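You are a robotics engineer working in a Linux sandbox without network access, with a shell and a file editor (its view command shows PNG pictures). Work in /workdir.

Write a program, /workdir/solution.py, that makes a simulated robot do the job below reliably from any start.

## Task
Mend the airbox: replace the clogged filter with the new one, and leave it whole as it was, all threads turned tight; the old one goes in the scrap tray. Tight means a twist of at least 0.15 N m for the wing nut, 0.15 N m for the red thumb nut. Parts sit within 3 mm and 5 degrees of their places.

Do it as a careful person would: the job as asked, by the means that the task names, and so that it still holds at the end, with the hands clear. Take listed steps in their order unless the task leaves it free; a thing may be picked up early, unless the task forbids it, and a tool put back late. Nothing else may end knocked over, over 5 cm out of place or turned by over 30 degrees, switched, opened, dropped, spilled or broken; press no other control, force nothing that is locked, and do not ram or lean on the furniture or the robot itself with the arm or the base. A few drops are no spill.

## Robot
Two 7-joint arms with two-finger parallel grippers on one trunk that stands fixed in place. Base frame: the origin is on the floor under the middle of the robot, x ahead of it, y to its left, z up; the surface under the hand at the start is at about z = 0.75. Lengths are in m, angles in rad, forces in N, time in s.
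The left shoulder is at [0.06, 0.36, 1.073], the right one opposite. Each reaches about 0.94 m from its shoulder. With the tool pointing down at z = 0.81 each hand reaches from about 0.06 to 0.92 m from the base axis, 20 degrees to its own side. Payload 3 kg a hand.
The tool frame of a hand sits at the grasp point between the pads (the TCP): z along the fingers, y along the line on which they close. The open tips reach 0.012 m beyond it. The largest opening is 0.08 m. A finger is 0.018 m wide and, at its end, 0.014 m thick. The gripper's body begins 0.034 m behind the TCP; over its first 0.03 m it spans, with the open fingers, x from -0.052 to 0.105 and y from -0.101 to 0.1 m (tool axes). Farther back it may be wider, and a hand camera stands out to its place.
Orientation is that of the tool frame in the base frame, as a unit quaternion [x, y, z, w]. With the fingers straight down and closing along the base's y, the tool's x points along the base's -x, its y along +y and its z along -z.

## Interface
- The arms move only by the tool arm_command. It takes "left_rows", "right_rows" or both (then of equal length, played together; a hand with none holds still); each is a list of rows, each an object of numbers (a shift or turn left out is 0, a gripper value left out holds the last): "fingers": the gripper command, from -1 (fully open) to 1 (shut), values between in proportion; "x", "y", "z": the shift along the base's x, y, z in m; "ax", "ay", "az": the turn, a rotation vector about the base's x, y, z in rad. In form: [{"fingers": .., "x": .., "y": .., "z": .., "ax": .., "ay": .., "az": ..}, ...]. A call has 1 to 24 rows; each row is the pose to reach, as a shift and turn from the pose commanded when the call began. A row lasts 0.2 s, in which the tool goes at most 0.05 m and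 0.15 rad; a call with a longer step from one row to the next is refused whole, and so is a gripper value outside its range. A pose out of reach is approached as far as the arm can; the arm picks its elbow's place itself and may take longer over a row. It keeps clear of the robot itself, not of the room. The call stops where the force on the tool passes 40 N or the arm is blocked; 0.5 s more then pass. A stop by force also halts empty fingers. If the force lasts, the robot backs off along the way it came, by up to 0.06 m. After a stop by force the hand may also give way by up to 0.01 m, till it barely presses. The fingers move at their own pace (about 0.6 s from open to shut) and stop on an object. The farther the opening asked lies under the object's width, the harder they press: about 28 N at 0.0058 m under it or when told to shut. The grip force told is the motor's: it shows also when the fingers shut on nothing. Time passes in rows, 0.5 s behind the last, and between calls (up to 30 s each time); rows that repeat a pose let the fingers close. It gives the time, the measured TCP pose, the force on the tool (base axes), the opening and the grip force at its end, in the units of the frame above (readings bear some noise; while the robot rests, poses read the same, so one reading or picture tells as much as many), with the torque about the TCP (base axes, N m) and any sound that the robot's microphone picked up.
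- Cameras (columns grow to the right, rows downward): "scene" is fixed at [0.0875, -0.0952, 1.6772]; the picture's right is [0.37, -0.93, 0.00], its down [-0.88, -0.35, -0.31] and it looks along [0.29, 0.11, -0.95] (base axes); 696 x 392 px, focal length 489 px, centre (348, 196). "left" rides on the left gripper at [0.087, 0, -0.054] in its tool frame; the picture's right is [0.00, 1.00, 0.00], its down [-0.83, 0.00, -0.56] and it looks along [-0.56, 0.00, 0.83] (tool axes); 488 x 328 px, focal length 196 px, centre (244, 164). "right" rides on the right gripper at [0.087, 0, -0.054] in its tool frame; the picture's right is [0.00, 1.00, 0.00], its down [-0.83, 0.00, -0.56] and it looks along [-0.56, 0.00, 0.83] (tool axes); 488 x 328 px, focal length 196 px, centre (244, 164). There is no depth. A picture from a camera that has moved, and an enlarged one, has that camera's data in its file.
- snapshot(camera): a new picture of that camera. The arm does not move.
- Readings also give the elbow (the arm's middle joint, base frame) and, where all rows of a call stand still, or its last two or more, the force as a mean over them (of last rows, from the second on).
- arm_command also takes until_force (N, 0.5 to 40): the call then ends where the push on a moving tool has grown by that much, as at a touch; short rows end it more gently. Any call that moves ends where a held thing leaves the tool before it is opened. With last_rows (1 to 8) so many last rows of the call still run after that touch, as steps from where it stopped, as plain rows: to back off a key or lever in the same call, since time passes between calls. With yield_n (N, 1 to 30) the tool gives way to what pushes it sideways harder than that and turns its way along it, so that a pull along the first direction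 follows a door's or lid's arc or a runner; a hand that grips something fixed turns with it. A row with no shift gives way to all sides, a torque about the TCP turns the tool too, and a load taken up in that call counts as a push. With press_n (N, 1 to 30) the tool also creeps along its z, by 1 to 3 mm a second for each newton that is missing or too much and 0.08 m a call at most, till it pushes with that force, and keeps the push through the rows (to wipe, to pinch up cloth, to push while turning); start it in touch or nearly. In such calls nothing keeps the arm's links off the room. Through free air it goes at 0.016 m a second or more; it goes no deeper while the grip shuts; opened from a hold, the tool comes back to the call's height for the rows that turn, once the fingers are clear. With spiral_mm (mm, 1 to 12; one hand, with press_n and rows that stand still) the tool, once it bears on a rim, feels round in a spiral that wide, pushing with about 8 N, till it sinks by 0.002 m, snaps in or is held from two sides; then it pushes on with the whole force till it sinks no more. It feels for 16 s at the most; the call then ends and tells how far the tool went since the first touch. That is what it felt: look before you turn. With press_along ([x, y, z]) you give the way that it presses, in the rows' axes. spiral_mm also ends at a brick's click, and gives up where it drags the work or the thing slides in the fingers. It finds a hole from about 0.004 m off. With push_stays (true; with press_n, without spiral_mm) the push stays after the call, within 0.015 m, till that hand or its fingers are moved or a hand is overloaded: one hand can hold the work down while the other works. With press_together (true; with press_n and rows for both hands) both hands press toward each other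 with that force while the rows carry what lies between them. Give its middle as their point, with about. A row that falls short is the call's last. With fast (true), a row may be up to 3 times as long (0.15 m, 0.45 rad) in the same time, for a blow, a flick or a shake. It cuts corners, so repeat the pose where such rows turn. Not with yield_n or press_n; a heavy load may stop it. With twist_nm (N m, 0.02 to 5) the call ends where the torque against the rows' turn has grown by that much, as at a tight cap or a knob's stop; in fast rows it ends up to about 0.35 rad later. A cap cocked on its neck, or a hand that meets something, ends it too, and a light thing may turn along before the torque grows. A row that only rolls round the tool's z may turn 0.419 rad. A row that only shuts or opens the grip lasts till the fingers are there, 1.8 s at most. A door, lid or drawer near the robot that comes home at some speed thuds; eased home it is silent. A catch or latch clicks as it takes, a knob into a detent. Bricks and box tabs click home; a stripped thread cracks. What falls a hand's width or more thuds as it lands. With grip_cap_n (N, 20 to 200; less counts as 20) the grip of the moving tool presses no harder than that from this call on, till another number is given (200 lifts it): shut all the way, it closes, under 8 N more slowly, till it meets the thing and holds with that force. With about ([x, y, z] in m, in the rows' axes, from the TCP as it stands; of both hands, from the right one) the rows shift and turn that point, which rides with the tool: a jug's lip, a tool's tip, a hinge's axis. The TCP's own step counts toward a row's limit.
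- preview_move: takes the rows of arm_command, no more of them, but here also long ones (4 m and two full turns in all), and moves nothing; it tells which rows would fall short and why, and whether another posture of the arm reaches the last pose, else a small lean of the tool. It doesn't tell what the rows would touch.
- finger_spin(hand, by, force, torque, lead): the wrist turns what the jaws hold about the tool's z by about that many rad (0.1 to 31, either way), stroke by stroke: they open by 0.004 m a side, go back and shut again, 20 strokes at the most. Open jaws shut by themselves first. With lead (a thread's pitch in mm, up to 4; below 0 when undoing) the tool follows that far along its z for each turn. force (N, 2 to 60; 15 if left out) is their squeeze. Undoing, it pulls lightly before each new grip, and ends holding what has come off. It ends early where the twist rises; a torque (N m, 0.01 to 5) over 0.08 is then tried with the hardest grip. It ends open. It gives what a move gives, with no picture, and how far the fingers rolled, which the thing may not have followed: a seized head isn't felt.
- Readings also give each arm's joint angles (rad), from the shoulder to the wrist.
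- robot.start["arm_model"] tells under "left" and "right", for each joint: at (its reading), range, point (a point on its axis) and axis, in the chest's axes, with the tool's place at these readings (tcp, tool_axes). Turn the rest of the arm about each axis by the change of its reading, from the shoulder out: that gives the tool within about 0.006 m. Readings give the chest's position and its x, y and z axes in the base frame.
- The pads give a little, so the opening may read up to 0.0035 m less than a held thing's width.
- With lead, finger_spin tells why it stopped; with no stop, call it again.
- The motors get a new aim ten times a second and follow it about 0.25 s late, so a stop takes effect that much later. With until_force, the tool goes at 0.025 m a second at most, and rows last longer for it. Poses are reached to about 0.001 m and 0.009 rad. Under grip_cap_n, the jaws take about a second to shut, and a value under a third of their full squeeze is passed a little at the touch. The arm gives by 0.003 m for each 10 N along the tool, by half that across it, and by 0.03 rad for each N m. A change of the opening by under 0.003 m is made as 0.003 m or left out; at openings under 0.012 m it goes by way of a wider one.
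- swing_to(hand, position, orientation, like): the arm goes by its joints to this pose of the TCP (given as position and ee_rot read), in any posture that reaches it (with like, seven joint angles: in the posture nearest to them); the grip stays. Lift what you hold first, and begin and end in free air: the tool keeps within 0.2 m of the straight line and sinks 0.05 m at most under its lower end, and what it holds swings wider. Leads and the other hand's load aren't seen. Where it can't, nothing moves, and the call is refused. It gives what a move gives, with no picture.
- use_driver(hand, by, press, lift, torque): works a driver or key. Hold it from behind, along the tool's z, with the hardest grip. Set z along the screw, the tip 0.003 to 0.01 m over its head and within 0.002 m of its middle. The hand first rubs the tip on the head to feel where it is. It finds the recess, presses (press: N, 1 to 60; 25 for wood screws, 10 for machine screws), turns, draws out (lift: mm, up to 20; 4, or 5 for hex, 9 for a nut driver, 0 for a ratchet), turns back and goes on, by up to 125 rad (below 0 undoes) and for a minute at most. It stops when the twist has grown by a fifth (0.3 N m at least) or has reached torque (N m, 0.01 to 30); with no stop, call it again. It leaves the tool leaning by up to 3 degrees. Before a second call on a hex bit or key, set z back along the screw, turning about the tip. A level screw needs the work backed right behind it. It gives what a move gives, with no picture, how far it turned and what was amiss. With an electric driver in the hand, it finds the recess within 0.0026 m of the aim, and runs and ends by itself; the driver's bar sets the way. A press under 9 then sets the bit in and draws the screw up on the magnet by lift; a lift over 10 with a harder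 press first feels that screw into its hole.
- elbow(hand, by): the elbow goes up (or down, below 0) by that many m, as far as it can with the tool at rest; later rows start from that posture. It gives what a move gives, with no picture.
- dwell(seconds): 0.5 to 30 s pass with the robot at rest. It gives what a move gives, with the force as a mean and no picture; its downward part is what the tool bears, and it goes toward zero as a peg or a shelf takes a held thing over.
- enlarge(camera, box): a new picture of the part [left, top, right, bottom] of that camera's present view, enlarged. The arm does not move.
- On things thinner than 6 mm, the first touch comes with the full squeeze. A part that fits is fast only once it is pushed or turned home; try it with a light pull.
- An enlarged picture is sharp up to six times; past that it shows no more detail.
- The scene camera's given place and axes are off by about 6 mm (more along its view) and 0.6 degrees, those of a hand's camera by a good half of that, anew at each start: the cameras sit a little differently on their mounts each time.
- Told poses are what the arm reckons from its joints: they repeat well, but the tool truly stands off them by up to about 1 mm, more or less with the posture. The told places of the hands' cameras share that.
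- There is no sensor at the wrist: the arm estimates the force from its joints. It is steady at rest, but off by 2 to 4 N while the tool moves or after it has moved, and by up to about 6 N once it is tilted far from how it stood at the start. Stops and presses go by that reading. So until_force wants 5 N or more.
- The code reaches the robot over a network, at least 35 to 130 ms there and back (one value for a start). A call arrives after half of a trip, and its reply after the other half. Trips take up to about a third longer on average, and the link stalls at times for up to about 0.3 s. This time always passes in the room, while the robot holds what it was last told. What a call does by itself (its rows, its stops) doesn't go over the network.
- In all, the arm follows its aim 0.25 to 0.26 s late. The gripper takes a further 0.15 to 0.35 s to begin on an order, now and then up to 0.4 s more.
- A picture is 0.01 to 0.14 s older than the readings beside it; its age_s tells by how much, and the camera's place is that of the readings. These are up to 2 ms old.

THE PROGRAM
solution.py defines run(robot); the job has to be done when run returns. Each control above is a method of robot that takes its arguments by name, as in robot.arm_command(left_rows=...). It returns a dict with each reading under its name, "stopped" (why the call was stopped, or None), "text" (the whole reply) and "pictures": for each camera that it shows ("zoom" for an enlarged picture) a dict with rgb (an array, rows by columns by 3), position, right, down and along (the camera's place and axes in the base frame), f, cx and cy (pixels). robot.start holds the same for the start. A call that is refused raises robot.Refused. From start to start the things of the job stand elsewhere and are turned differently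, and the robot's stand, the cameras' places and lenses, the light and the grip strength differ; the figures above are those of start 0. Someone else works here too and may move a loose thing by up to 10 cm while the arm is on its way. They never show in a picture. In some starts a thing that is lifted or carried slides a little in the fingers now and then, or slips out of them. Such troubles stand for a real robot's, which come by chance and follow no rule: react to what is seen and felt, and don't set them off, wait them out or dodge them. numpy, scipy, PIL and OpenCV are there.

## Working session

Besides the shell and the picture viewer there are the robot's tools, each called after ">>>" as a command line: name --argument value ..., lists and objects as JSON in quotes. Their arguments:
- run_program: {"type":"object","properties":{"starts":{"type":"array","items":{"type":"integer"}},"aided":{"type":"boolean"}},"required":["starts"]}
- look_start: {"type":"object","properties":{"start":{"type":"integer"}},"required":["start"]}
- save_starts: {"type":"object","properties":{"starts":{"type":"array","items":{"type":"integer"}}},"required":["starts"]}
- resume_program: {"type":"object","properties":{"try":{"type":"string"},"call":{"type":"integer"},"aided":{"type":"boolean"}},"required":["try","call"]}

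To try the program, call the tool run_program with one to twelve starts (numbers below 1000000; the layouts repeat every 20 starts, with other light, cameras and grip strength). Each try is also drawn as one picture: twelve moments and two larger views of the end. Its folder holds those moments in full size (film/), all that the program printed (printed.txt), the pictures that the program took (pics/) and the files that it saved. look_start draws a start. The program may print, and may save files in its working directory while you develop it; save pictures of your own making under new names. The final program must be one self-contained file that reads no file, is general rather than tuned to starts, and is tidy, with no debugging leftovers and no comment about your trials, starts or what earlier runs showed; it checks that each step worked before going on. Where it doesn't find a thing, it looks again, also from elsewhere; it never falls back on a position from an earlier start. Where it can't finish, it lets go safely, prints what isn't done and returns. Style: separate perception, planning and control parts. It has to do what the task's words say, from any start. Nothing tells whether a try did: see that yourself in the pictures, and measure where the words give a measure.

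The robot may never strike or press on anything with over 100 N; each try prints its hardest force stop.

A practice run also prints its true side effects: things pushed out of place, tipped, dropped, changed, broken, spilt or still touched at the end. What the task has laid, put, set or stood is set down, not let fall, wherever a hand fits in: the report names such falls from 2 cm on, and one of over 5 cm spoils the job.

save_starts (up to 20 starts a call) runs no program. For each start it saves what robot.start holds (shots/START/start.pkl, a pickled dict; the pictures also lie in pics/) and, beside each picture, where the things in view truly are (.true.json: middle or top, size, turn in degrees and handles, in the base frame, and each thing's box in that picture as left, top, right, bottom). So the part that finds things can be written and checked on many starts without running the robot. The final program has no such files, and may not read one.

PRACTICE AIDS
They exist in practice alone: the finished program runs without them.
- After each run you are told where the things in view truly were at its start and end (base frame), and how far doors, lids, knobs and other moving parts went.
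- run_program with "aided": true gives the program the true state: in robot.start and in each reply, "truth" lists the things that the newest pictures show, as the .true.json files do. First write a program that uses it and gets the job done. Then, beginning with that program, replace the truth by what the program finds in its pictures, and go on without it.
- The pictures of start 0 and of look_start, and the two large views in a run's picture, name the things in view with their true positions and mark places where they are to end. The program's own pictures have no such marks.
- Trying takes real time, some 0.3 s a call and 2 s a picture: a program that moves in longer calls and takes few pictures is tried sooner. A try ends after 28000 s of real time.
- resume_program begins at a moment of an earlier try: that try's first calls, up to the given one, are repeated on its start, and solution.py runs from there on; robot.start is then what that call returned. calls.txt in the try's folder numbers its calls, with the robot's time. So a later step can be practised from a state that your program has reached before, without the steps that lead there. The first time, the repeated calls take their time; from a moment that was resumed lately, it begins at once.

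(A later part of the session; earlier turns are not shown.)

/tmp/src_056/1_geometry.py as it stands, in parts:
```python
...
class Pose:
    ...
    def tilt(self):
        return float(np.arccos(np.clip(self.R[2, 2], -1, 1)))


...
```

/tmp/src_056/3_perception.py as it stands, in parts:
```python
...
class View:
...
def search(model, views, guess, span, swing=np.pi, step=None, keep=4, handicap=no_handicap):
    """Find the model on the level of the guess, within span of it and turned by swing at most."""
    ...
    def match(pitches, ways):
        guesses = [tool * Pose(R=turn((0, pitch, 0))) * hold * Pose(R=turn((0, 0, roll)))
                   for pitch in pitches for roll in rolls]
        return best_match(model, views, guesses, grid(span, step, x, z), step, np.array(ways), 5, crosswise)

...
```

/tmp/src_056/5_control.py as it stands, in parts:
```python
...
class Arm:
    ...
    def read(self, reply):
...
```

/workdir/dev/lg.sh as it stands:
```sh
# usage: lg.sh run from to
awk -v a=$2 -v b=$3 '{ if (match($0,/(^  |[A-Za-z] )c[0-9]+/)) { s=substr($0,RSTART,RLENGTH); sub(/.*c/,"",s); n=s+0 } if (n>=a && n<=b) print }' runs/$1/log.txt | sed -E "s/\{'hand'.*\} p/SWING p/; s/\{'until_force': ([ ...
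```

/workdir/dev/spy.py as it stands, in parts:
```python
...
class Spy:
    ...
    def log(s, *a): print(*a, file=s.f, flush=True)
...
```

```bash
cd /workdir && cat > /tmp/g.py <<'EOF'
import glob,re,numpy as np
rows=[]
for f in sorted(glob.glob('runs/05[4-6]_start*/log.txt')):
    L=open(f).read().splitlines(); tilt=None
    for i,l in enumerate(L):
        m=re.match(r'(examined|sight) c\d+ wing nut .*tilt(\d+)',l)
        if m: tilt=int(m[2])
        m=re.match(r'grip c(\d+) wing nut \[(.*)\]',l)
        if m and tilt==90:
            g=eval(m[2]); C=[x for x in L[i+1:i+8] if x.startswith('  c')]
            k=next((j for j,x in enumerate(C) if re.search(r' g(\d\d)\.',x)),None)
            if k is None: continue
            z=float(re.search(r'p\[.*?, .*?, (.*?)\]',C[k-1])[1]); p=g[4]
            rows.append((round((z-.75-.012*np.cos(p)-.009*abs(np.sin(p)))*1000,1),p,re.search(r' w(\S+)',C[k])[1],'FORCE'*('limit' in C[k]),f[5:17],m[1]))
for r in sorted(rows): print(*r)
EOF
python3 /tmp/g.py; sh dev/lg.sh 056_start123 404 424 130; sh dev/lg.sh 056_start125 112 122 130
```

```text
0.1 -0.4 0.0023  055_start122 456
0.5 -0.4 0.0023  055_start122 939
0.6 -0.4 0.0318  056_start123 903
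0.8 -0.4 0.032  055_start128 545
0.8 -0.4 0.0321  055_start120 353
0.8 -0.2 0.0022 FORCE 056_start125 320
0.8 -0.2 0.0326  055_start127 400
0.8 0.4 0.0154  056_start129 551
0.9 -0.4 0.032  056_start121 618
0.9 -0.4 0.0323  055_start128 332
0.9 0.2 0.0155  054_start130 564
1.0 -0.4 0.0023  055_start122 793
1.0 0.2 0.0154  055_start129 290
1.1 -0.4 0.0019  055_start122 376
1.1 -0.4 0.0321  055_start120 563
1.1 0.0 0.0154  056_start129 597
1.1 0.0 0.0337  055_start130 293
1.2 -0.58 0.0  054_start124 717
1.3 -0.4 0.032  056_start125 565
1.4 -0.4 0.0112  055_start126 295
1.4 -0.4 0.0182  056_start128 612
1.4 0.0 0.032  055_start128 305
1.5 -0.58 0.0318  055_start120 780
1.5 -0.4 0.011  056_start122 658
1.6 -0.4 0.0116  055_start130 335
1.6 0.0 0.0318  056_start125 352
1.7 0.0 0.011 FORCE 055_start127 283
1.7 0.4 0.0321  055_start129 330
1.8 -0.4 0.0115 FORCE 056_start121 509
1.9 0.2 0.021  055_start120 849
2.0 -0.4 0.032  056_start129 639
4.0 0.0 0.0103  056_start122 565
  c404 t687 n6 uf6 p[0.2638,0.279,0.7647] y2.09 F[1.2,1.6,1.3] w0.0329 g39.5 q1.1,0.7 STOP5 touch
down c404 wing nut 0.0006 [0.264,0.279,0.765,2.086,0.33] 1.5842
  c405 t688 n1  p[0.2638,0.279,0.7647] y2.09 F[1.6,1.6,1.2] w0.0459 g0.1 q1.1,0.7  
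  c406 t690 n4  p[0.2644,0.2784,0.8096] y2.09 F[1.2,1.4,-0.3] w0.0459 g0.1 q1.1,0.9  
  c407 t690 n2  p[0.2641,0.2786,0.8095] y2.09 F[1.3,1.2,-0.3] w0.0459 g0.2 q1.1,0.9  
  c408 t691 n2  p[0.2641,0.2786,0.8095] y2.09 F[1.3,1.3,-0.3] w0.0459 g0.1 q1.1,0.9  
  c409 t693 n3  p[0.2641,0.2786,0.8096] y2.09 F[1.4,1.4,-0.3] w0.0459 g0.0 q1.1,0.9  
  c410 t694 n2  p[0.2641,0.2786,0.8096] y2.09 F[1.4,1.3,-0.3] w0.0459 g0.1 q1.1,0.9  
  c411 t696 n2  p[0.2641,0.2786,0.8095] y2.09 F[1.5,1.3,-0.3] w0.0459 g0.0 q1.1,0.9  
  c412 t697 n2  p[0.2641,0.2786,0.8095] y2.09 F[1.2,1.4,-0.5] w0.0459 g0.0 q1.1,0.9  
  c413 t698 n2  p[0.2641,0.2786,0.8095] y2.09 F[1.5,1.2,-0.2] w0.0459 g0.0 q1.1,0.9  
  c414 t698 n2  p[0.2641,0.2786,0.8095] y2.09 F[1.3,1.0,-0.1] w0.0459 g0.0 q1.1,0.9  
  c415 t699 n2  p[0.2641,0.2786,0.8095] y2.09 F[1.3,1.4,-0.2] w0.0459 g0.0 q1.1,0.9  
  c416 t700 n2  p[0.2641,0.2786,0.8095] y2.09 F[1.5,1.3,-0.3] w0.0459 g0.1 q1.1,0.9  
  c417 t701 n2  p[0.2641,0.2786,0.8095] y2.09 F[1.6,1.2,-0.4] w0.0459 g0.2 q1.1,0.9  
  c418 t703 n2  p[0.2641,0.2786,0.8095] y2.09 F[1.5,1.5,-0.5] w0.0459 g0.1 q1.1,0.9  
  c419 t703 n2  p[0.2641,0.2786,0.8095] y2.09 F[1.5,1.5,-0.5] w0.0459 g0.1 q1.1,0.9  
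  c420 t704 n2  p[0.2641,0.2786,0.8095] y2.09 F[1.2,1.3,-0.3] w0.0459 g0.1 q1.1,0.9  
  c421 t706 n2  p[0.2641,0.2786,0.8095] y2.09 F[1.3,1.6,-0.4] w0.0459 g0.0 q1.1,0.9  
  c422 t707 n2  p[0.2641,0.2786,0.8095] y2.09 F[1.5,1.4,-0.3] w0.0459 g0.1 q1.1,0.9  
  c423 t708 n2  p[0.2641,0.2786,0.8095] y2.09 F[1.4,1.3,0.0] w0.0459 g0.1 q1.1,0.9  
  c424 t709 n2  p[0.2641,0.2786,0.8095] y2.09 F[1.4,1.3,-0.2] w0.0459 g0.0 q1.1,0.9  
HUNT c424 wing nut
  c112 t186 n1  p[0.5039,0.1517,0.811] y0.53 F[-2.0,-0.6,0.8] w0.0227 g44.1 q1.3,0.1  
  c113 t187 n1  p[0.5036,0.1513,0.8067] y0.53 F[-0.9,-0.2,0.7] w0.0227 g44.0 q1.3,0.1  
  c114 t188 n1  p[0.5037,0.1514,0.8068] y0.53 F[-0.7,-0.3,1.1] w0.0357 g0.1 q1.3,0.1  
  c115 t190 n4  p[0.5037,0.151,0.8518] y0.53 F[-0.3,-2.2,-0.5] w0.0357 g0.1 q1.2,0.1  
STALE c116 right thumb nut [0.5  0.15] -> [0.514,0.211,0.763] 172.0 180
THROWN c116 right thumb nut T([0.514,0.211,0.763],172.0,180) H([0.486,-0.031],-92.0)
HUNT c116 right thumb nut
  c117 t192 n2  p[0.5038,0.1512,0.9104] y0.53 F[-0.3,0.2,1.1] w0.0357 g0.1 q1.1,0.1  
  c118 t193 n2  p[0.5021,0.1494,0.9684] y0.52 F[-1.7,-1.5,0.6] w0.0357 g0.1 q1.1,-0.1  
  c119 t195 n3  p[0.5004,0.1515,0.9698] y0.48 F[-1.4,-0.2,0.5] w0.0357 g0.1 q1.4,-0.4  
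  c120 t198 n0 SWING p[0.5005,0.1514,0.9697] y0.47 F[-0.5,-0.4,-0.1] w0.0357 g0.1 q1.5,-2.5  
  c121 t200 n20  p[0.4988,0.1518,0.9703] y1.12 F[-1.1,-1.6,-0.8] w0.0357 g0.1 q1.4,-2.3  
FAILED Lost('the right thumb nut was not found') arry(part,throw)
    ~~~~~~~^^^^^^^^^^^^^
  File "solution.py",line 2310,in carry
    if deliver():
       ~~~~~~~^^
  File "solution.py",line 2715,in throw
    h.pilot.travel(raised(best[1],0.045)); arm.rise(rng.uniform(-0.02,0.0)); h.let_go(BENCH); note('THROWN',part,peek=True); h.eye
                                                                                                                                 ~
  File "solution.py",line 1828,in hunt
    raise Lost(thing,"was not found")
<run_path>.Lost: the right thumb nut was not found

STEP c121 -4
  c122 t216 n3 uf15 p[0.4982,0.1525,1.0104] y1.12 F[-0.4,-1.6,-1.1] w0.0357 g0.1 q1.4,-2.3  
```

```bash
cd /workdir && wc -l src/*.py && cat src/4_planning.py
```

```text
    77 src/1_geometry.py
   246 src/2_models.py
   433 src/3_perception.py
   679 src/4_planning.py
   265 src/5_control.py
   907 src/6_job.py
  2607 total
# ----------------------------------------------------------------------------
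# Planning. A place of the hand is (x, y, z, yaw, pitch).
# ----------------------------------------------------------------------------

SHOULDER = np.array([0.06, -0.36])  # the right one
MIRROR = {"right": np.ones(5), "left": np.array([1, -1, 1, -1, 1])}  # takes that arm's places to the right arm's, and back
WRIST = 0.207  # behind the TCP
REACH = (0.275, 0.79)  # of the wrist from the shoulder, seen from above
CHEST = 0.225  # how far ahead the wrist stays, so that the forearm clears the trunk and the other shoulder
EASY_REACH = (0.335, 0.75)
LAST_JOINT = (-3.45, 1.9)
LEANS = (-0.58, 0.88)  # the pitches at which the hand clears a flat top that its fingertips touch
CAMERA = np.array([0.087, 0, -0.054])  # in the tool frame
HOVER = 0.045
STEEP = 0.8  # the tilt beyond which a part can only stand on the bench or on the housing's floor
ON_SIDE = 1.59  # the tilt at which a nut that is let go stays squarely on its side, from where it is stood up most easily
OVERTURNING = 1.28  # the pitch at which the hand stands the plate on its rim to turn it over
POURING = (0.5, -1.95)  # the pitches at which the hand takes the housing and empties it
FULL_OPENING = 0.08
ROUND_WALL = 0.024  # the opening with which the fingers go over a wall or the plate's edge
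RESTS = {"right": (0.45, -0.3, 1.24, 0, 0), "left": (0.32, 0.58, 1.15, 0, 0)}  # where a hand waits
# The motorbike's crash bar, from the bench's front left corner; heights are over the bench.
CRASH_BAR = np.array([(0.45, -0.71, 0.195), (0.38, -0.745, 0.196), (0.335, -0.81, 0.22), (0.26, -0.86, 0.26),
                      (0.195, -0.91, 0.32), (0.167, -0.90, 0.41), (0.175, -0.886, 0.48), (0.217, -0.877, 0.53),
                      (0.29, -0.87, 0.555), (0.49, -0.85, 0.55)])
WORK_AREA = (0.6, -1.0)  # how far back and to the right of that corner the hand may go


class Thing:
    """Something on the bench, and where it was last seen. The hand keeps clear of its bulk."""

    def __init__(self, name, model, bulk=None):
        self.name, self.model, self.bulk = name, model, bulk or model.solids
        self.pose = None

    def distance(self, points, pose=None):
        local = (pose or self.pose).local(points)
        return np.min([solid.distance(local) for solid in self.bulk], axis=0)

    @property
    def middle(self):
        return self.pose.apply(self.model.middle)


class Part(Thing):
    """A piece of the airbox, and its seat. With the TCP grip_z over its underside, the jaws go from ready to width.

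    Let go at a tilt beyond topples, it may fall over.
    """

    def __init__(self, name, model, seat, grip_z, ready, width, flat_sided=False, topples=1.35):
        super().__init__(name, model)
        self.seat, self.grip_z, self.ready, self.width = seat, grip_z, ready, width
        self.flat_sided, self.topples = flat_sided, topples

    @property
    def small(self):
        """Does it fit between the fingers however it lies?"""
        return 2 * self.model.radius < self.ready

    @property
    def spread(self):
        """Is it held from inside?"""
        return self.ready < self.width

    @property
    def widths(self):
        """The openings between which the fingers may stand on it."""
        return (self.width - 0.0035, self.width + 0.0035) if self.spread else (0.001, self.ready - 0.004)

    def usual_hold(self):
        """Its pose in the tool frame when it is taken just right."""
        return Pose((0, 0, self.grip_z), DOWN)


class Slope:
    """The leaflet's leaning face, and all behind it."""

    @staticmethod
    def distance(q):
        ahead = -0.818 * (q[..., 0] + 0.094) + 0.575 * q[..., 2]
        return corner_distance(np.stack([ahead, np.abs(q[..., 1]) - 0.21, q[..., 2] - 0.265], -1))


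class World:
    """All that is known about the bench: what stands where, what is in the box and what is in the hand."""

    def __init__(self):
        self.corner = None
        studs = [Cylinder(0.005, 0, top, (0, y))
                 for y, top in ((-STUD_Y, SIDE_STUD_TOP), (0, MIDDLE_STUD_TOP), (STUD_Y, SIDE_STUD_TOP))]
        spouts = [Box((0, -0.02 * side, 0.012), (0.098 * side, -0.066 * side, 0.058)) for side in (-1, 1)]
        self.housing = Thing("housing", housing_model(), [Box((-0.072, -0.105, 0), (0.072, 0.105, RIM)), *spouts, *studs])
        self.tray = Thing("scrap tray", tray_model())
        self.leaflet = Thing("leaflet", leaflet_model(), [Slope()])
        self.cover = Part("cover", cover_model(), (0, 0, RIM), 0.02, 0.074, 0.054)
        self.thumb_nuts = [Part(f"{side} thumb nut", thumb_nut_model(), (0, y, 0.074), 0.016, 0.036, 0.023, topples=0.48)
                           for side, y in (("right", -STUD_Y), ("left", STUD_Y))]
        self.wing_nut = Part("wing nut", wing_nut_model(), (0, 0, 0.077), 0.0155, 0.046, 0.0333, flat_sided=True, topples=0.7)
        self.plate = Part("end plate", plate_model(), (0, 0, 0.062), 0.017, 0.044, 0.0253)
        self.old_filter = Part("clogged filter", filter_model(), (0, 0, 0.004), 0.059, 0.011, 0.021)
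        self.new_filter = Part("new filter", filter_model("yellow"), (0, 0, 0.004), 0.059, 0.011, 0.021)
        self.nuts = [*self.thumb_nuts, self.wing_nut]
        self.parts = [*self.nuts, self.cover, self.plate, self.old_filter, self.new_filter]
        self.inside = []
        self.held = self.hold = None
        self.side = "right"

    @property
    def shoulder(self):
        """Of the arm that is at work."""
        return SHOULDER * MIRROR[self.side][:2]

    def from_waiting_hand(self, points):
        """The distance of the points from the other arm's hand and wrist."""
        x, y, z = np.moveaxis(points - RESTS["left" if self.side == "right" else "right"][:3], -1, 0)
        return corner_distance(np.stack([np.hypot(x, y) - 0.13, -0.025 - z], -1))

    @property
    def box(self):
        """What tells the box's place: the cover while it is on, else the housing."""
        return self.cover if self.cover in self.inside else self.housing

    def obstacles(self, but=None):
        """(thing, pose) of all that stands somewhere."""
        return [(thing, thing.pose) for thing in [self.housing, self.tray, self.leaflet] + self.parts
                if thing.pose is not None and thing is not but]

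    def crash_bar(self):
        return self.corner.apply(np.vstack([np.linspace(a, b, 3) for a, b in zip(CRASH_BAR, CRASH_BAR[1:])]))

    def seat(self, part):
        return self.housing.pose * Pose(part.seat)

    def stud_tip(self, part):
        """The tip of the stud that the part goes onto; for the cover, the point between two of them."""
        side = part is self.cover or part in self.thumb_nuts
        return np.r_[self.seat(part).p[:2], BENCH + (SIDE_STUD_TOP if side else MIDDLE_STUD_TOP)]

    def on_its_stud(self, part):
        slack = 0.022 if part.spread else 0.004
        tip = self.stud_tip(part)
        return part.pose.tilt < 0.2 and np.linalg.norm((part.pose.p - tip)[:2]) < slack and part.pose.p[2] < tip[2]

    def in_tray(self, part):
        return np.abs(self.tray.pose.local(part.pose.p)).max() < 0.025

    def over_box(self, point):
        return bool((np.abs(self.housing.pose.local(point)[:2]) < (0.07, 0.105)).all())

    def first_hit(self, eye, target, but):
        """The first point from the eye to the target that lies on a thing, and that thing; else the target and None."""
        points = np.linspace(eye, target, 150)
        touches = [(thing.distance(points, pose) < 0.002, thing) for thing, pose in self.obstacles(but)]
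        k, thing = min(((touch.argmax(), thing) for touch, thing in touches if touch.any()),
                       key=lambda hit: hit[0], default=(-1, None))
        return points[k], thing

    def rests_in_line(self, eye, target, part):
        """Where on the line from the eye to the target, which is by the bench, the part's middle may have come to rest."""
        (hit, blocker), lift = self.first_hit(eye, target, part), part.model.middle
        if blocker:
            return [hit + (eye - hit) * lift[2] / (eye - hit)[2]] * (blocker is not self.leaflet)
        foot, support = self.first_hit(eye - lift, target - lift, part)
        return [target] + [foot + lift] * (support is not None and foot[2] > BENCH + 0.01)

    def top_near(self, point, radius, but):
        """The height of the tallest thing within the radius of the upright through the point."""
        return max([BENCH] + [pose.apply(thing.model.hull)[:, 2].max() for thing, pose in self.obstacles(but)
                              if thing is not self.leaflet
                              and np.linalg.norm((pose.p - point)[:2]) < radius + thing.model.radius])

    def has_room_for(self, part, point):
        """Could the part's middle be at the point: on the bench, and in nothing but what it nests with?"""
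        x, y, z = self.corner.local(point)
        nested = [self.housing] + self.inside * (part is self.cover)
        return -0.02 < x < WORK_AREA[0] and WORK_AREA[1] < y < 0.02 and z > -0.01 and all(
            thing.distance(point, pose) > 0 and np.linalg.norm(thing.middle - point) > 0.3 * thing.model.height
            for thing, pose in self.obstacles(part) if thing not in nested)

    def could_lie(self, part, pose):
        """Has the part room at the pose, with no wall or stud of the housing going through it?"""
        tops = self.housing.model.edges[0]
        uprights = (tops[:, None] - np.arange(0.006, 0.066, 0.003)[:, None] * UP).reshape(-1, 3)
        pierced = np.any(part.model.solids[0].contains(pose.local(self.housing.pose.apply(uprights)) * (1.15, 1.15, 1), 0.0))
        seated = np.linalg.norm((pose.p - self.stud_tip(part))[:2]) < 0.006 and pose.tilt < 0.2
        borne = pose.tilt < STEEP or abs(part.model.lowest(pose) - BENCH - 0.002) < 0.008
        return (seated or part.small or borne and not pierced) and self.has_room_for(part, pose.apply(part.model.middle))

    def put_inside(self, part, pose=None):
        part.pose = pose or self.seat(part)
        self.inside.append(part)

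    def update(self, thing, pose):
        """Note where a thing stands. The housing and the parts in it go together."""
        if thing is self.housing or thing is self.box:
            housing = Pose.level(*pose.p[:2], BENCH, self.housing.pose.yaw + wrap(pose.yaw - self.housing.pose.yaw, np.pi))
            for part in self.inside:
                part.pose = housing * self.housing.pose.inverse() * part.pose
            self.housing.pose = housing
        if thing is not self.housing:
            thing.pose = pose

    def found(self, part, pose):
        """Note how a part lies that was lost, taking it to have turned as little as may be.

        It counts as inside if it is on its stud.
        """
        if abs(wrap(pose.yaw - part.pose.yaw)) > np.pi / 2:
            pose = pose * Pose.level(0, 0, 0, np.pi)
        self.inside, part.pose = [other for other in self.inside if other is not part], pose
        if self.on_its_stud(part):
            self.put_inside(part, Pose.level(*pose.p, pose.yaw))

    def take(self, part, hold):
        """The part is in the fingers from now on, at the pose hold in the tool frame."""
        self.held, self.hold, part.pose = part, hold, None
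        if part in self.inside:
            self.inside.remove(part)


def hand_at(place):
    return hand_pose(place[:3], *place[3:])


def hand_axes(places):
    return Rotation.from_euler("ZY", places[..., 3:]).as_matrix() @ DOWN


def raised(places, height):
    return np.asarray(places, float) + (0, 0, height, 0, 0)


def backed(places, distance):
    """The places moved back along the fingers."""
    return np.concatenate([places[..., :3] - distance * hand_axes(places)[..., 2], places[..., 3:]], -1)


def tip_depth(pitch):
    """How far the fingertips reach under the TCP."""
    return 0.012 * np.cos(pitch) + 0.009 * np.abs(np.sin(pitch))


def upright_pitch(hold):
    """The hand's pitch at which a part in that hold stands upright."""
    axis = DOWN @ hold.R[:, 2]
    return -np.arctan2(axis[0], axis[2])


def gripped(part, hold):
    """The hold once the fingers have centred the part and, unless it lay far askew, squared it to themselves."""
    if abs(hold.R[1, 2]) > 0.45:
        return hold.moved(hold.apply(part.model.middle) * (0, -1, 0))
    upright = turn((0, np.arctan2(-hold.R[0, 2], -hold.R[2, 2]), 0)) @ DOWN
    roll = Pose(R=upright.T @ hold.R).yaw if part.model.symmetry else 0.0
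    axes = upright @ turn((roll - wrap(roll, np.pi / 2) * part.flat_sided) * UP)
    return Pose(hold.apply(part.grip_z * UP) * (1, 0, 1) - axes @ (part.grip_z * UP), axes)


def fit_for_stud(part, hold):
    """Does a hand that stands about upright and square hold the part as it has to go into the box?"""
    twist = wrap((Pose(R=DOWN) * hold).yaw, np.pi) if part.model.symmetry else 0.0
    return abs(upright_pitch(hold)) < 0.26 and abs(twist) < 0.35


def hand_balls(opening, load=None, hold=None):
    """Balls (tool frame: x, y, z, radius) that fill the hand, the wrist and the points of a load."""
    balls = [(x, side * (opening / 2 + out), z, radius) for side in (-1, 1) for x in (-0.003, 0.003)
             for out, z, radius in ((0.007, 0.005, 0.0075), (0.01, -0.008, 0.01), (0.016, -0.022, 0.012))]
    across = (-0.1, -0.066, -0.033, 0, 0.033, 0.066, 0.1)
    balls += [(x, y, z, 0.0) for y in across
              for x, z in ((-0.033, -0.034), (0, -0.034), (0.033, -0.034), (-0.053, -0.048), (-0.053, -0.085), (0.04, -0.085))]
    balls += [(x, y, z, 0.0) for y in (-0.022, 0.022)
              for x, z in ((0.062, -0.039), (0.09, -0.044), (0.105, -0.058), (0.105, -0.085))]
    balls += [(0, 0, z, radius) for z, radius in ((-0.14, 0.085), (-0.2, 0.07), (-0.26, 0.075), (-0.33, 0.075))]
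    if load is not None:
        low, high = load.model.hull.min(0), load.model.hull.max(0)
        xs, ys = (np.linspace(a, b, int((b - a) / 0.025) + 2) for a, b in zip(low[:2], high[:2]))
        points = np.array([(x, y, 0) for x in xs for y in ys])
        points[:, :2] *= np.minimum(1, load.model.radius / (np.linalg.norm(points, axis=1) + 1e-9))[:, None]
        balls += [(*p, 0.0) for p in (hold or load.usual_hold()).apply(points)]
    return np.array(balls)


def within_reach(world, places):
    """Can the arm stand at each place without stretching out, folding up, flipping its wrist or rolling to a limit?"""
    places = places * MIRROR[world.side]
    wrists, fingers = backed(places, WRIST)[:, :2], hand_axes(places)[:, :2, 2]
    way = wrists - SHOULDER
    radius = np.linalg.norm(way, axis=1)
    outward = (fingers * way).sum(1) / radius
    leftward = (fingers[:, 1] * way[:, 0] - fingers[:, 0] * way[:, 1]) / radius
    bend = 0.15 + 1.3 * (radius - REACH[0]) - outward
< truncated lines 302-462 >
...take the plate that stands on its boss: by its rim, just short of where that is too wide for the jaws.

    Only a leaning hand can then swing it past the upright; an upright one fetches it into the open.
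    Gives the place from which the hand slides in level, and the grip; or None.
    """
    yaws = np.arange(-9, 19) * np.pi / 9
    ahead = np.c_[np.cos(yaws), np.sin(yaws), np.zeros((len(yaws), 3))]
    for pitch, short in ((LEANS[0], 0.021), (0.0, 0.017)):
        grips = np.array([(*plate.pose.p + 0.002 * UP, yaw, pitch) for yaw in yaws]) - short * ahead
        starts = grips - 0.015 * ahead
        gaps = least_clearance(world, world.obstacles(but=plate), hand_balls(FULL_OPENING),
                               [grips, starts, backed(starts, HOVER)])
        best = np.argmax(np.minimum(gaps, 0.012) - 0.002 * np.abs(yaws) - 0.2 * cramp(world, grips) - (gaps < 0.001))
        if gaps[best] > 0.001:
            return starts[best], grips[best]
    return None


def in_the_way(world, part):
    """The loose part whose removal would give the hand most room at this one, or None."""
    room = {other: max((gap for _, gap in plan_grips(world, part, without=other)), default=0) for other in world.parts
            if other is not part and other not in world.inside and plan_grips(world, other)}
    return max((other for other in room if room[other] > 0), key=room.get, default=None)


def lies_aside(world, part, avoid):
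    """Does the part lie on the bare bench, outside the circles (point, radius) to avoid? Only a nut need not lie flat."""
    return ((part.small or part.pose.tilt < 0.05) and abs(part.model.lowest(part.pose) - BENCH) < 0.003
            and not world.over_box(part.middle) and np.abs(world.tray.pose.local(part.middle)).max() > 0.06
            and all(np.linalg.norm((part.middle - point)[:2]) > radius - 0.02 for point, radius in avoid))


def setting_place(part, hold, point, yaw, leans=LEANS):
    """The hand's place that sets the held part on the point, as upright as that range of the hand's pitch allows."""
    pitch = np.clip(upright_pitch(hold), *leans)
    pitch *= abs(pitch) > 0.025
    pose = hand_pose((0, 0, 0), yaw, pitch) * hold
    return np.r_[point[:2] - pose.p[:2], point[2] + max(-part.model.lowest(pose), tip_depth(pitch)), yaw, pitch]


def setting_leans(part, hold):
    """The ranges of the hand's pitch to try for setting the held part down, each of which gives another pitch."""
    upright = upright_pitch(hold)
    if not part.small and abs(upright) > 2:
        return [(OVERTURNING, OVERTURNING) if 0 < upright < OVERTURNING + part.topples else (0, 0)]
    on_side = upright - np.copysign(ON_SIDE, upright)
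    ranges = [np.multiply(LEANS, share) for share in (0, 0.5, 0.75, 1)]
    ranges += [(on_side, on_side)] * bool(part.small and abs(upright) > 1 and LEANS[0] < on_side < LEANS[1])
    return list({round(np.clip(upright, *leans), 1): leans for leans in ranges}.values())


def later_cost(world, part, attitude, obstacles, places):
    """What it costs later on to let the part go at each of the places; its attitude has the hand's yaw taken out.

    What stands wants room for an upright hand, and what falls over for one that leans far enough to stand it up.
    """
    tilt, heading = attitude.tilt, np.arctan2(attitude.R[1, 2], attitude.R[0, 2])
    wanted = ([(0, 0, 0)] if tilt < part.topples else [(0, LEANS[0], 0)] if not part.small else
              [(heading + k * np.pi, share * LEANS[1 - k % 2], 1 - share) for k in range(-2, 3) for share in (1, 0.6)])
    costs, swerve = np.ones(len(places)), np.array([0, 0, 0, 0.1, 0])
    for turned, pitch, cost in wanted:
        grips = places * (1, 1, 0, 1, 0) + (0, 0, BENCH + part.grip_z + 0.006, turned, pitch)
        gaps = least_clearance(world, obstacles, hand_balls(part.ready), [grips - swerve, grips + swerve, backed(grips, HOVER)])
        costs = np.minimum(costs, cost + np.interp(gaps, (0, 0.002, 0.012), (1, 0.3, 0)) + cramp(world, grips))
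    falling = np.interp(tilt / part.topples, (0, 1, 1.3), (0, 0.5, 1.5)) + 2 * max(tilt - 2, 0)
    return costs + falling - 0.4 * (abs(tilt - ON_SIDE) < 0.03)


def parking_places(world, part, hold, leans):
    """Hand places that would set the part on the bench within easy reach.

    Also gives the part's gaps to the bench's edges, and its attitude with the hand's yaw taken out.
    """
    height, _, pitch = setting_place(part, hold, np.zeros(3), 0.0, leans)[2:]
    attitude = hand_pose((0, 0, 0), 0, pitch) * hold
    places = np.array([(x, y, height, yaw) for x in np.arange(0.035, 0.38, 0.015) for y in np.arange(-0.9, -0.03, 0.015)
                       for yaw in np.arange(-3, 6, 0.5 if part is world.cover else 1) * np.pi / 6 * MIRROR[world.side][3]])
    c, s = np.abs(np.cos(places[:, 3] + attitude.yaw)), np.abs(np.sin(places[:, 3] + attitude.yaw))
    half_x, half_y = np.abs(part.model.hull[:, :2]).max(0)
    edge_gap = np.minimum(places[:, 0] - np.minimum(c * half_x + s * half_y, part.model.radius),
                          -places[:, 1] - np.minimum(s * half_x + c * half_y, part.model.radius))
    places = np.c_[world.corner.apply(places[:, :3]), places[:, 3] + world.corner.yaw, np.full(len(places), pitch)]
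    radius = np.linalg.norm(places[:, :2] - SHOULDER, axis=1)
    keep = (edge_gap > -0.005) & (radius > EASY_REACH[0]) & (radius < EASY_REACH[1]) & within_reach(world, places)
    return places[keep], edge_gap[keep], attitude


def free_places(world, part, hold, obstacles, avoid, leans=LEANS):
    """Those of the parking places that are clear of the obstacles and of the circles to avoid, as (cost, place); best first."""
    places, edge_gap, attitude = parking_places(world, part, hold, leans)
    spots = np.c_[places[:, :2], np.full(len(places), BENCH + 0.002)]
    room = np.min([thing.distance(spots, pose) for thing, pose in obstacles], axis=0)
    keep = room > np.abs(part.model.hull[:, :2]).max(0).min() + 0.006
    keep &= np.abs(world.tray.pose.local(spots)).max(1) > 0.06
    for point, radius in avoid:
        keep &= np.linalg.norm(places[:, :2] - point[:2], axis=1) > radius
    places, edge_gap = places[keep], edge_gap[keep]
    gap = least_clearance(world, obstacles, hand_balls(part.ready, part, hold),
                          [raised(places, height) for height in (0.002, 0.055, 0.11)])
    places, edge_gap, gap = (column[gap > 0.006] for column in (places, edge_gap, gap))
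    way = places[:, :2] - SHOULDER
    bar_gap = cKDTree(world.crash_bar()[:, :2]).query(places[:, :2])[0]
    wanted_edge_gap = 0.02 if part is world.cover else 0.11 - part.model.radius
    cost = (0.4 * np.linalg.norm(places[:, :2] - world.housing.pose.p[:2], axis=1) + 400 * np.maximum(0.035 - gap, 0) ** 2
            + 40 * np.maximum(wanted_edge_gap - edge_gap, 0) ** 2 + 10 * np.maximum(0.2 - bar_gap, 0) ** 2
            + 0.015 * np.abs(wrap(places[:, 3] + attitude.yaw * (part is world.cover))) + 2 * cramp(world, places)
            + 0.2 * np.abs(places[:, 4] * np.cos(places[:, 3] - np.arctan2(way[:, 1], way[:, 0]))))
    if abs(upright_pitch(hold)) > 0.05:
        cost += later_cost(world, part, attitude, obstacles, places)
    return [(cost[k], places[k]) for k in np.argsort(cost)]


def first_with_way(world, part, hold, obstacles, options):
    """The first of the options (cost, place, ...) to whose place the laden hand has a way, or None."""
    balls = hand_balls(part.ready, part, hold)
    return next((option for option in options[:20]
                 if route(world, obstacles, balls, free_air(world), raised(option[1], HOVER))), None)


def plan_parking(world, avoid):
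    """A free spot on the bench for the held part that leaves room for larger parts still to come.

    It keeps out of the circles (point, radius) to avoid. What cannot be stood up is laid so that the next grip does it.
    Gives the point, and the hand's yaw and range of pitch there; or None.
    """
    part, hold, obstacles, options = world.held, world.hold, world.obstacles(), []
    for later in (world.cover, world.plate) * (world.new_filter not in world.inside):
        if later in world.inside and later.model.radius > part.model.radius:
            places = free_places(world, later, later.usual_hold(), obstacles, avoid)[::6]
            if best := first_with_way(world, later, later.usual_hold(), obstacles, places):
                obstacles.append((later, Pose.level(*best[1][:2], BENCH, best[1][3])))
    for leans in setting_leans(part, hold):
        options += [(*option, leans) for option in free_places(world, part, hold, obstacles, avoid, leans)]
    best = first_with_way(world, part, hold, obstacles, sorted(options, key=lambda option: option[0])[::6])
    return best and (np.r_[hand_at(best[1]).apply(hold.p)[:2], BENCH], best[1][3], best[2])


def plan_pinch(world, plate):
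    """The grip on the top of the plate, which stands on edge, and the plate's hold once the pads have squared it; or None."""
    axis = plate.pose.R[:, 2]
    front = np.r_[axis[:2], 0] / np.hypot(*axis[:2])
    top = plate.pose.apply(0.0013 * UP) + plate.model.radius * np.cross(axis, np.cross(UP, front))
    hollow = Thing("hollow housing", world.housing.model, world.housing.model.solids + world.housing.bulk[1:])
    obstacles = [(hollow if thing is world.housing else thing, pose) for thing, pose in world.obstacles(but=plate)]
    yaws = sorted(np.arctan2(-front[0], front[1]) + np.pi * np.arange(-1, 3), key=lambda yaw: abs(yaw - 0.6))
    for depth, aside, yaw in product((0.016, 0.012, 0.008, 0.005), (0.006, 0.009), yaws):
        grip = np.r_[top + aside * front + (0.012 - depth) * UP, yaw, 0]
        stages = [(ROUND_WALL, grip), (0.004, grip), (ROUND_WALL, raised(grip, HOVER))]
        if all(clearance(world, obstacles, hand_balls(opening), place[None])[0] > 0 for opening, place in stages):
            hanging = Pose(top + aside * front - plate.model.radius * UP, np.c_[-UP, np.cross(UP, front), front])
            return grip, hand_at(grip).inverse() * hanging
    return None


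def plan_laying(world):
    """Where the pinched plate is stood on the bench, and where the open hand then goes to lay it on its back; or None."""
    plate, hold, obstacles, options = world.held, world.hold, world.obstacles(), []
    for cost, place in free_places(world, plate, plate.usual_hold(), obstacles, ())[::4][:100]:
        hanging = hand_at(place) * hold
        front = hanging.R[:, 2]
        start = raised(place, BENCH - plate.model.lowest(hanging)) + np.r_[plate.model.radius * front, 0, 0]
        end = np.r_[place[:2] - 0.055 * front[:2], BENCH + 0.04, place[3:]]
        if clearance(world, obstacles, hand_balls(ROUND_WALL), along([start, end, raised(end, HOVER)])).min() > 0.01:
            options.append((cost, start, end))
    best = first_with_way(world, plate, hold, obstacles, options)
    return best and best[1:]


def plan_pouring(world):
    """How to empty the housing: held by a long wall, it is tipped over a free patch of the bench.

    The hand ends pointing across the arm, the only way in which it can lean that far.
    Gives the grip, the hand's places from there to the end of the tipping, and the point under the lower rim; or None.
    """
    housing, obstacles, options = world.housing, world.obstacles(but=world.housing), []
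    hand = np.array([ball for ball in hand_balls(ROUND_WALL) if ball[2] > -WRIST - 0.06])  # the forearm bends off there
    shell = np.vstack([np.linspace(solid.hull[:4], solid.hull[4:], 4).reshape(-1, 3) for solid in housing.bulk[:3]])
    x, y, across = np.array(list(product(np.arange(0.08, 0.36, 0.03), np.arange(-0.8, -0.08, 0.03), (1.15, 1.45, 1.75)))).T
    points = world.corner.apply(np.c_[x, y, np.full(len(x), 0.002)])
    yaws = np.arctan2(*(points[:, :2] - SHOULDER).T[::-1]) + across
    room = np.min([thing.distance(points, pose) for thing, pose in world.obstacles()]
                  + [x - 0.06, -y - 0.06, cKDTree(world.crash_bar()[:, :2]).query(points[:, :2])[0] - 0.12], axis=0)
    points, yaws, room = points[room > 0.02], yaws[room > 0.02], room[room > 0.02]
    for side, lift in product((-1, 1), (0.1, 0.125, 0.15, 0.175)):
        grip = np.r_[housing.pose.apply((side * 0.068, 0, RIM - 0.006)), housing.pose.yaw + np.pi / 2, POURING[0]]
        hold = hand_at(grip).inverse() * housing.pose
        laden = np.vstack([hand, np.c_[hold.apply(shell), np.zeros(len(shell))]])
        tipped = np.c_[points, yaws, np.full(len(yaws), POURING[1])]
        tipped[:, :3] -= hand_axes(tipped) @ hold.apply((0, -0.105, RIM))
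        tipped[:, 2] = grip[2] + lift
        cost = lift + 0.1 * np.linalg.norm(points - housing.pose.p, axis=1) - np.minimum(room, 0.12) + 2 * cramp(world, tipped)
        clear = least_clearance(world, obstacles, laden, [tipped + (0, 0, 0, 0, back) for back in (0, 1, 2)]) > 0.01
        for k in [k for k in np.argsort(cost) if clear[k]][:30]:
            way = [raised(grip, lift), np.r_[tipped[k, :4], POURING[0]], tipped[k]]
            gaps = np.r_[clearance(world, obstacles, hand, grip[None]), clearance(world, obstacles, laden, along(way))]
            if gaps.min() > 0.005:
                options.append((cost[k], grip, way, points[k]))
                break
    return min(options, key=lambda option: option[0])[1:] if options else None


def plan_lookouts(world, thing, point, heights, axis):
    """Clear hand places from which the camera looks down on the point, and at a face with that axis; well apart, best first."""
    stands = np.array(list(product(np.arange(-3, 7) * np.pi / 6, heights, (0.2, 0.5, 0.85))))
    yaw, height, slant = stands.T
    beyond = CAMERA[0] - slant * (height - CAMERA[2])
    places = np.c_[point + np.c_[beyond * np.cos(yaw), beyond * np.sin(yaw), height], yaw, 0 * yaw]
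    gaps = clearance(world, world.obstacles(), hand_balls(0.05), places)
    eyes = places[:, :3] + hand_axes(places) @ CAMERA
    hidden = np.array([np.linalg.norm(world.first_hit(eye, point, thing)[0] - point) for eye in eyes])
    facing = (eyes - point) @ axis / np.linalg.norm(eyes - point, axis=1)
    cost = (height / 2 + 0.06 * np.abs(slant - 0.5) + 0.01 * np.abs(yaw) - 2 * np.minimum(gaps, 0.03)
            + 3 * hidden + 2 * cramp(world, places) + 0.5 * np.maximum(0.55 - facing, 0))
    chosen = []
    for k in np.argsort(cost):
        if gaps[k] > 0.012 and all(np.linalg.norm((eyes[k] - eyes[j])[:2]) > 0.7 * heights[0] for j in chosen):
            chosen.append(k)
    return list(places[chosen])


def plan_search(world, thing):
    """The points at which to seek a lost thing, and in how many views: its last place, then all over the bench."""
    last = np.r_[thing.pose.p[:2], BENCH + 0.02]
    middles = world.corner.apply([(x, y, 0.02) for x in (0.08, 0.28) for y in (-0.08, -0.3, -0.52, -0.74)])
    return [(last, 3)] + [(middle, 1 if thing.model.tint else 3)
                          for middle in sorted(middles, key=lambda m: np.linalg.norm(m - last))]
```

```bash
cd /workdir && sed -n 300,465p src/4_planning.py
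```

```text
def cramp(world, places):
    """How much nearer to the shoulder the wrist is at each place than the arm likes; a leaning hand needs more room."""
    radius = np.linalg.norm(backed(places, WRIST)[:, :2] - world.shoulder, axis=1)
    return np.maximum(0.33 + 0.15 * np.abs(places[:, 4]) - radius, 0)


def clearance(world, obstacles, balls, places):
    """The least gap between the hand at each place and anything that it must not touch; -1 out of reach."""
    gaps = np.full(len(places), -1.0)
    reached = within_reach(world, places) if len(places) else []
    if not np.any(reached):
        return gaps
    points = places[reached, None, :3] + balls[:, :3] @ hand_axes(places[reached]).transpose(0, 2, 1)
    body = balls[:, 2] < -0.03
    x, y, z = np.moveaxis(world.corner.local(points), -1, 0)
    near = np.min([np.where(body, 3 * z, 1.0), WORK_AREA[0] - x, y - WORK_AREA[1], world.from_waiting_hand(points)], axis=0)
    for thing, pose in obstacles:
        close = np.linalg.norm(places[reached, :2] - pose.p[:2], axis=1) < thing.model.radius + 0.22
        near[close] = np.minimum(near[close], thing.distance(points[close], pose))
    near[:, body] = np.minimum(near[:, body], cKDTree(world.crash_bar()).query(points[:, body])[0] - 0.026)
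    gaps[reached] = (near - balls[:, 3]).min(1)
    return gaps


def least_clearance(world, obstacles, balls, stages):
    """For each of several ways, the least clearance at its stages; stages[k] holds the k-th place of every way."""
    gaps = clearance(world, obstacles, balls, stages[0])
    for places in stages[1:]:
        free = gaps > 0
        gaps[free] = np.minimum(gaps[free], clearance(world, obstacles, balls, places[free]))
    return gaps


def along(corners):
    """Close-set places on the lines through the corners."""
    return np.vstack([np.linspace(a, b, int(max(np.linalg.norm((b - a)[:3]) / 0.012, np.abs(b - a)[3:].max() / 0.12)) + 2)
                      for a, b in zip(corners, corners[1:])])


def route(world, obstacles, balls, start, goal, margin=0.015):
    """Places from start to goal, as low as is safe: up, across and down. None if there is no way."""
    start, goal = np.array(start, float), np.array(goal, float)
    across = np.array([start[1] - goal[1], goal[0] - start[0], 0, 0, 0])
    across /= np.linalg.norm(across) + 1e-9
    heights = np.arange(max(start[2], goal[2]), max(start[2], goal[2], BENCH + 0.27) + 0.001, 0.012)
    for end in (start, goal):
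        gaps = clearance(world, obstacles, balls, np.array([np.r_[end[:2], z, end[3:]] for z in heights]).reshape(-1, 5))
        blocked = (gaps < 0) & (np.cumsum(gaps >= 0) > 0 if end is start else True)
        heights = heights[np.cumsum(blocked) == 0]
    leaning = abs(start[4]) + abs(goal[4]) > 0.15 or abs(start[3] - goal[3]) > 1
    options = [(z + 0.7 * abs(bend) + 0.03 * abs(turned - 0.5), z, bend, turned) for z in heights
               for bend in (0, -0.04, 0.04, -0.08, 0.08, -0.14, 0.14) for turned in ((0.5, 0, 1) if leaning else (0.5,))]
    best = (-np.inf, None)
    for _, z, bend, turned in sorted(options):
        middle = np.r_[((start + goal) / 2 + bend * across)[:3], (start + turned * (goal - start))[3:]]
        corners = [np.r_[c[:2], z, c[3:]] for c in ([start, goal] if bend == 0 and turned == 0.5 else [start, middle, goal])]
        gap = clearance(world, obstacles, balls, along(corners)[1:]).min()
        if gap >= margin:
            return corners + [goal]
        best = max(best, (gap - 0.001 * abs(bend) - 0.001 * z, corners + [goal]), key=lambda b: b[0])
    return best[1] if best[0] > 0.001 else None


def free_air(world):
    """A high place before the box at which the upper arm leans well back."""
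    way = world.housing.pose.p[:2] - world.shoulder
    return np.r_[world.shoulder + 0.39 * way / np.linalg.norm(way), BENCH + 0.24, 0, 0]


def grip_place(part, point, yaw, pitch):
    """The hand's place at the point, with the fingertips clear of what the part lies on."""
    return np.r_[point[:2], max(point[2], part.model.lowest(part.pose) + tip_depth(pitch) + 0.0015), yaw, pitch]


def grip_yaws(part):
    """The yaws at which the fingers close square to the part's axis and suit its shape."""
    x, y, axis = part.pose.R.T
    if part.flat_sided:
        lines = [v for v in (y, x) if abs(v[2]) < 0.72]
    elif np.hypot(*axis[:2]) > 0.15:
        lines = [np.cross(UP, axis)]
    else:
        return part.pose.yaw + np.arange(-36, 37) * np.pi / 12
    return [np.arctan2(-v[0], v[1]) + k * np.pi for v in lines for k in range(-1, 3)]


PITCHES = {0.0, -0.2, 0.2, -0.4, 0.4, 0.6, 0.75, *LEANS, -0.8, 1.1, 1.3}


def purchase(nut, place):
    """How well the pads cover the nut's flanks (0 to 1)."""
    flank = hand_at(place).local(nut.pose.apply(np.linspace(0.004, 0.015, 6)[:, None] * UP))
    return np.clip(np.minimum(0.012 - flank[:, 2], 0.009 - np.abs(flank[:, 0])) / 0.003, 0, 1).mean()


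def square_grips(world, part):
    """Hand places square to the part, and their costs.

    Best is a grip that holds the part upright under an upright hand; next best one from which it can be stood up.
    """
    options, fallen = [], part.small and part.pose.tilt > part.topples
    for yaw in grip_yaws(part):
        axis = turn(-yaw * UP) @ part.pose.R[:, 2]
        tilt = np.arctan2(axis[0], axis[2])
        twist = abs(wrap(yaw - part.pose.yaw, 2 * np.pi if part is world.cover else np.pi)) * bool(part.model.symmetry)
        for pitch in PITCHES | {round(float(np.clip(tilt, -0.8, 1.3)), 2)}:
            lean = wrap(pitch - tilt)
            left_over = abs(lean - np.clip(lean, *LEANS))
            if abs(lean) < 0.3 if part.spread else left_over == 0 or part.small:
                cost = 0.3 * abs(lean) + left_over + 0.5 * (left_over > part.topples) + 0.1 * (twist > 0.1) + 0.02 * twist
                for deeper in (0, 0.003, 0.006, 0.009) if fallen else [0]:
                    place = grip_place(part, part.pose.apply((part.grip_z - deeper) * UP), yaw, pitch)
                    options.append((place, cost + (25 * deeper + 2 * max(0.6 - purchase(part, place), 0) if fallen else 0)))
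    return options


def any_grips(world, part):
    """Hand places that take a nut anyhow, even by a pinch with the tips, to fetch it into the open; and their costs."""
    return [(grip_place(part, hand_pose(part.middle, yaw, pitch).apply((aside, 0, -short)), yaw, pitch),
             0.1 * abs(pitch) + 15 * (abs(aside) + short))
            for yaw, pitch, aside, short in product(np.arange(-15, 31) * np.pi / 18, PITCHES,
                                                    (0, -0.005, 0.005), (0, 0.004, 0.008))
            if part.small]


def clear_grips(world, part, kind, obstacles):
    """Those grips of that kind that the hand has room for, as (cost, place, clearance)."""
    if not (options := kind(world, part)):
        return []
    places, costs = (np.array(column) for column in zip(*options))
    gaps = least_clearance(world, obstacles, hand_balls(part.ready),
                           [raised(places, 0.004), backed(places, 0.025), backed(places, HOVER)])
    costs += (0.002 * np.abs(places[:, 3]) - np.minimum(gaps, 0.03) + 30 * np.maximum(0.006 - gaps, 0)
              + 2 * cramp(world, places))
    return [grip for grip in zip(costs, places, gaps) if grip[2] > 0.001]


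def plan_grips(world, part, failed=(), without=None):
    """The hand's places for taking the part, with their clearances, best first; as if the thing named were not there."""
    if part in world.inside:
        bearing = np.arctan2(*(part.pose.p[:2] - SHOULDER)[::-1])
        yaw = bearing + wrap(part.pose.yaw - bearing, np.pi) if part.flat_sided else world.housing.pose.yaw
        return [(grip_place(part, part.pose.apply(part.grip_z * UP), yaw, 0.0), 0.0)]
    obstacles = [(thing, pose) for thing, pose in world.obstacles(but=part) if thing is not without]
    grips = []
    for rank, kind in enumerate((square_grips, any_grips)):
        grips += [(cost + 3 * rank + 2 * sum(np.abs(place - other)[3:].max() < 0.15 for other in failed), place, gap)
                  for cost, place, gap in clear_grips(world, part, kind, obstacles)]
        if len(grips) > len(failed) + 1:
            break
    return [(place, gap) for _, place, gap in sorted(grips, key=lambda grip: grip[0])]


def plan_rim_grip(world, plate):
    """How to take the plate that stands on its boss: by its rim, just short of where that is too wide for the jaws.

    Only a leaning hand can then swing it past the upright; an upright one fetches it into the open.
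    Gives the place from which the hand slides in level, and the grip; or None.
    """
    yaws = np.arange(-9, 19) * np.pi / 9
    ahead = np.c_[np.cos(yaws), np.sin(yaws), np.zeros((len(yaws), 3))]
    for pitch, short in ((LEANS[0], 0.021), (0.0, 0.017)):
        grips = np.array([(*plate.pose.p + 0.002 * UP, yaw, pitch) for yaw in yaws]) - short * ahead
        starts = grips - 0.015 * ahead
        gaps = least_clearance(world, world.obstacles(but=plate), hand_balls(FULL_OPENING),
                               [grips, starts, backed(starts, HOVER)])
```

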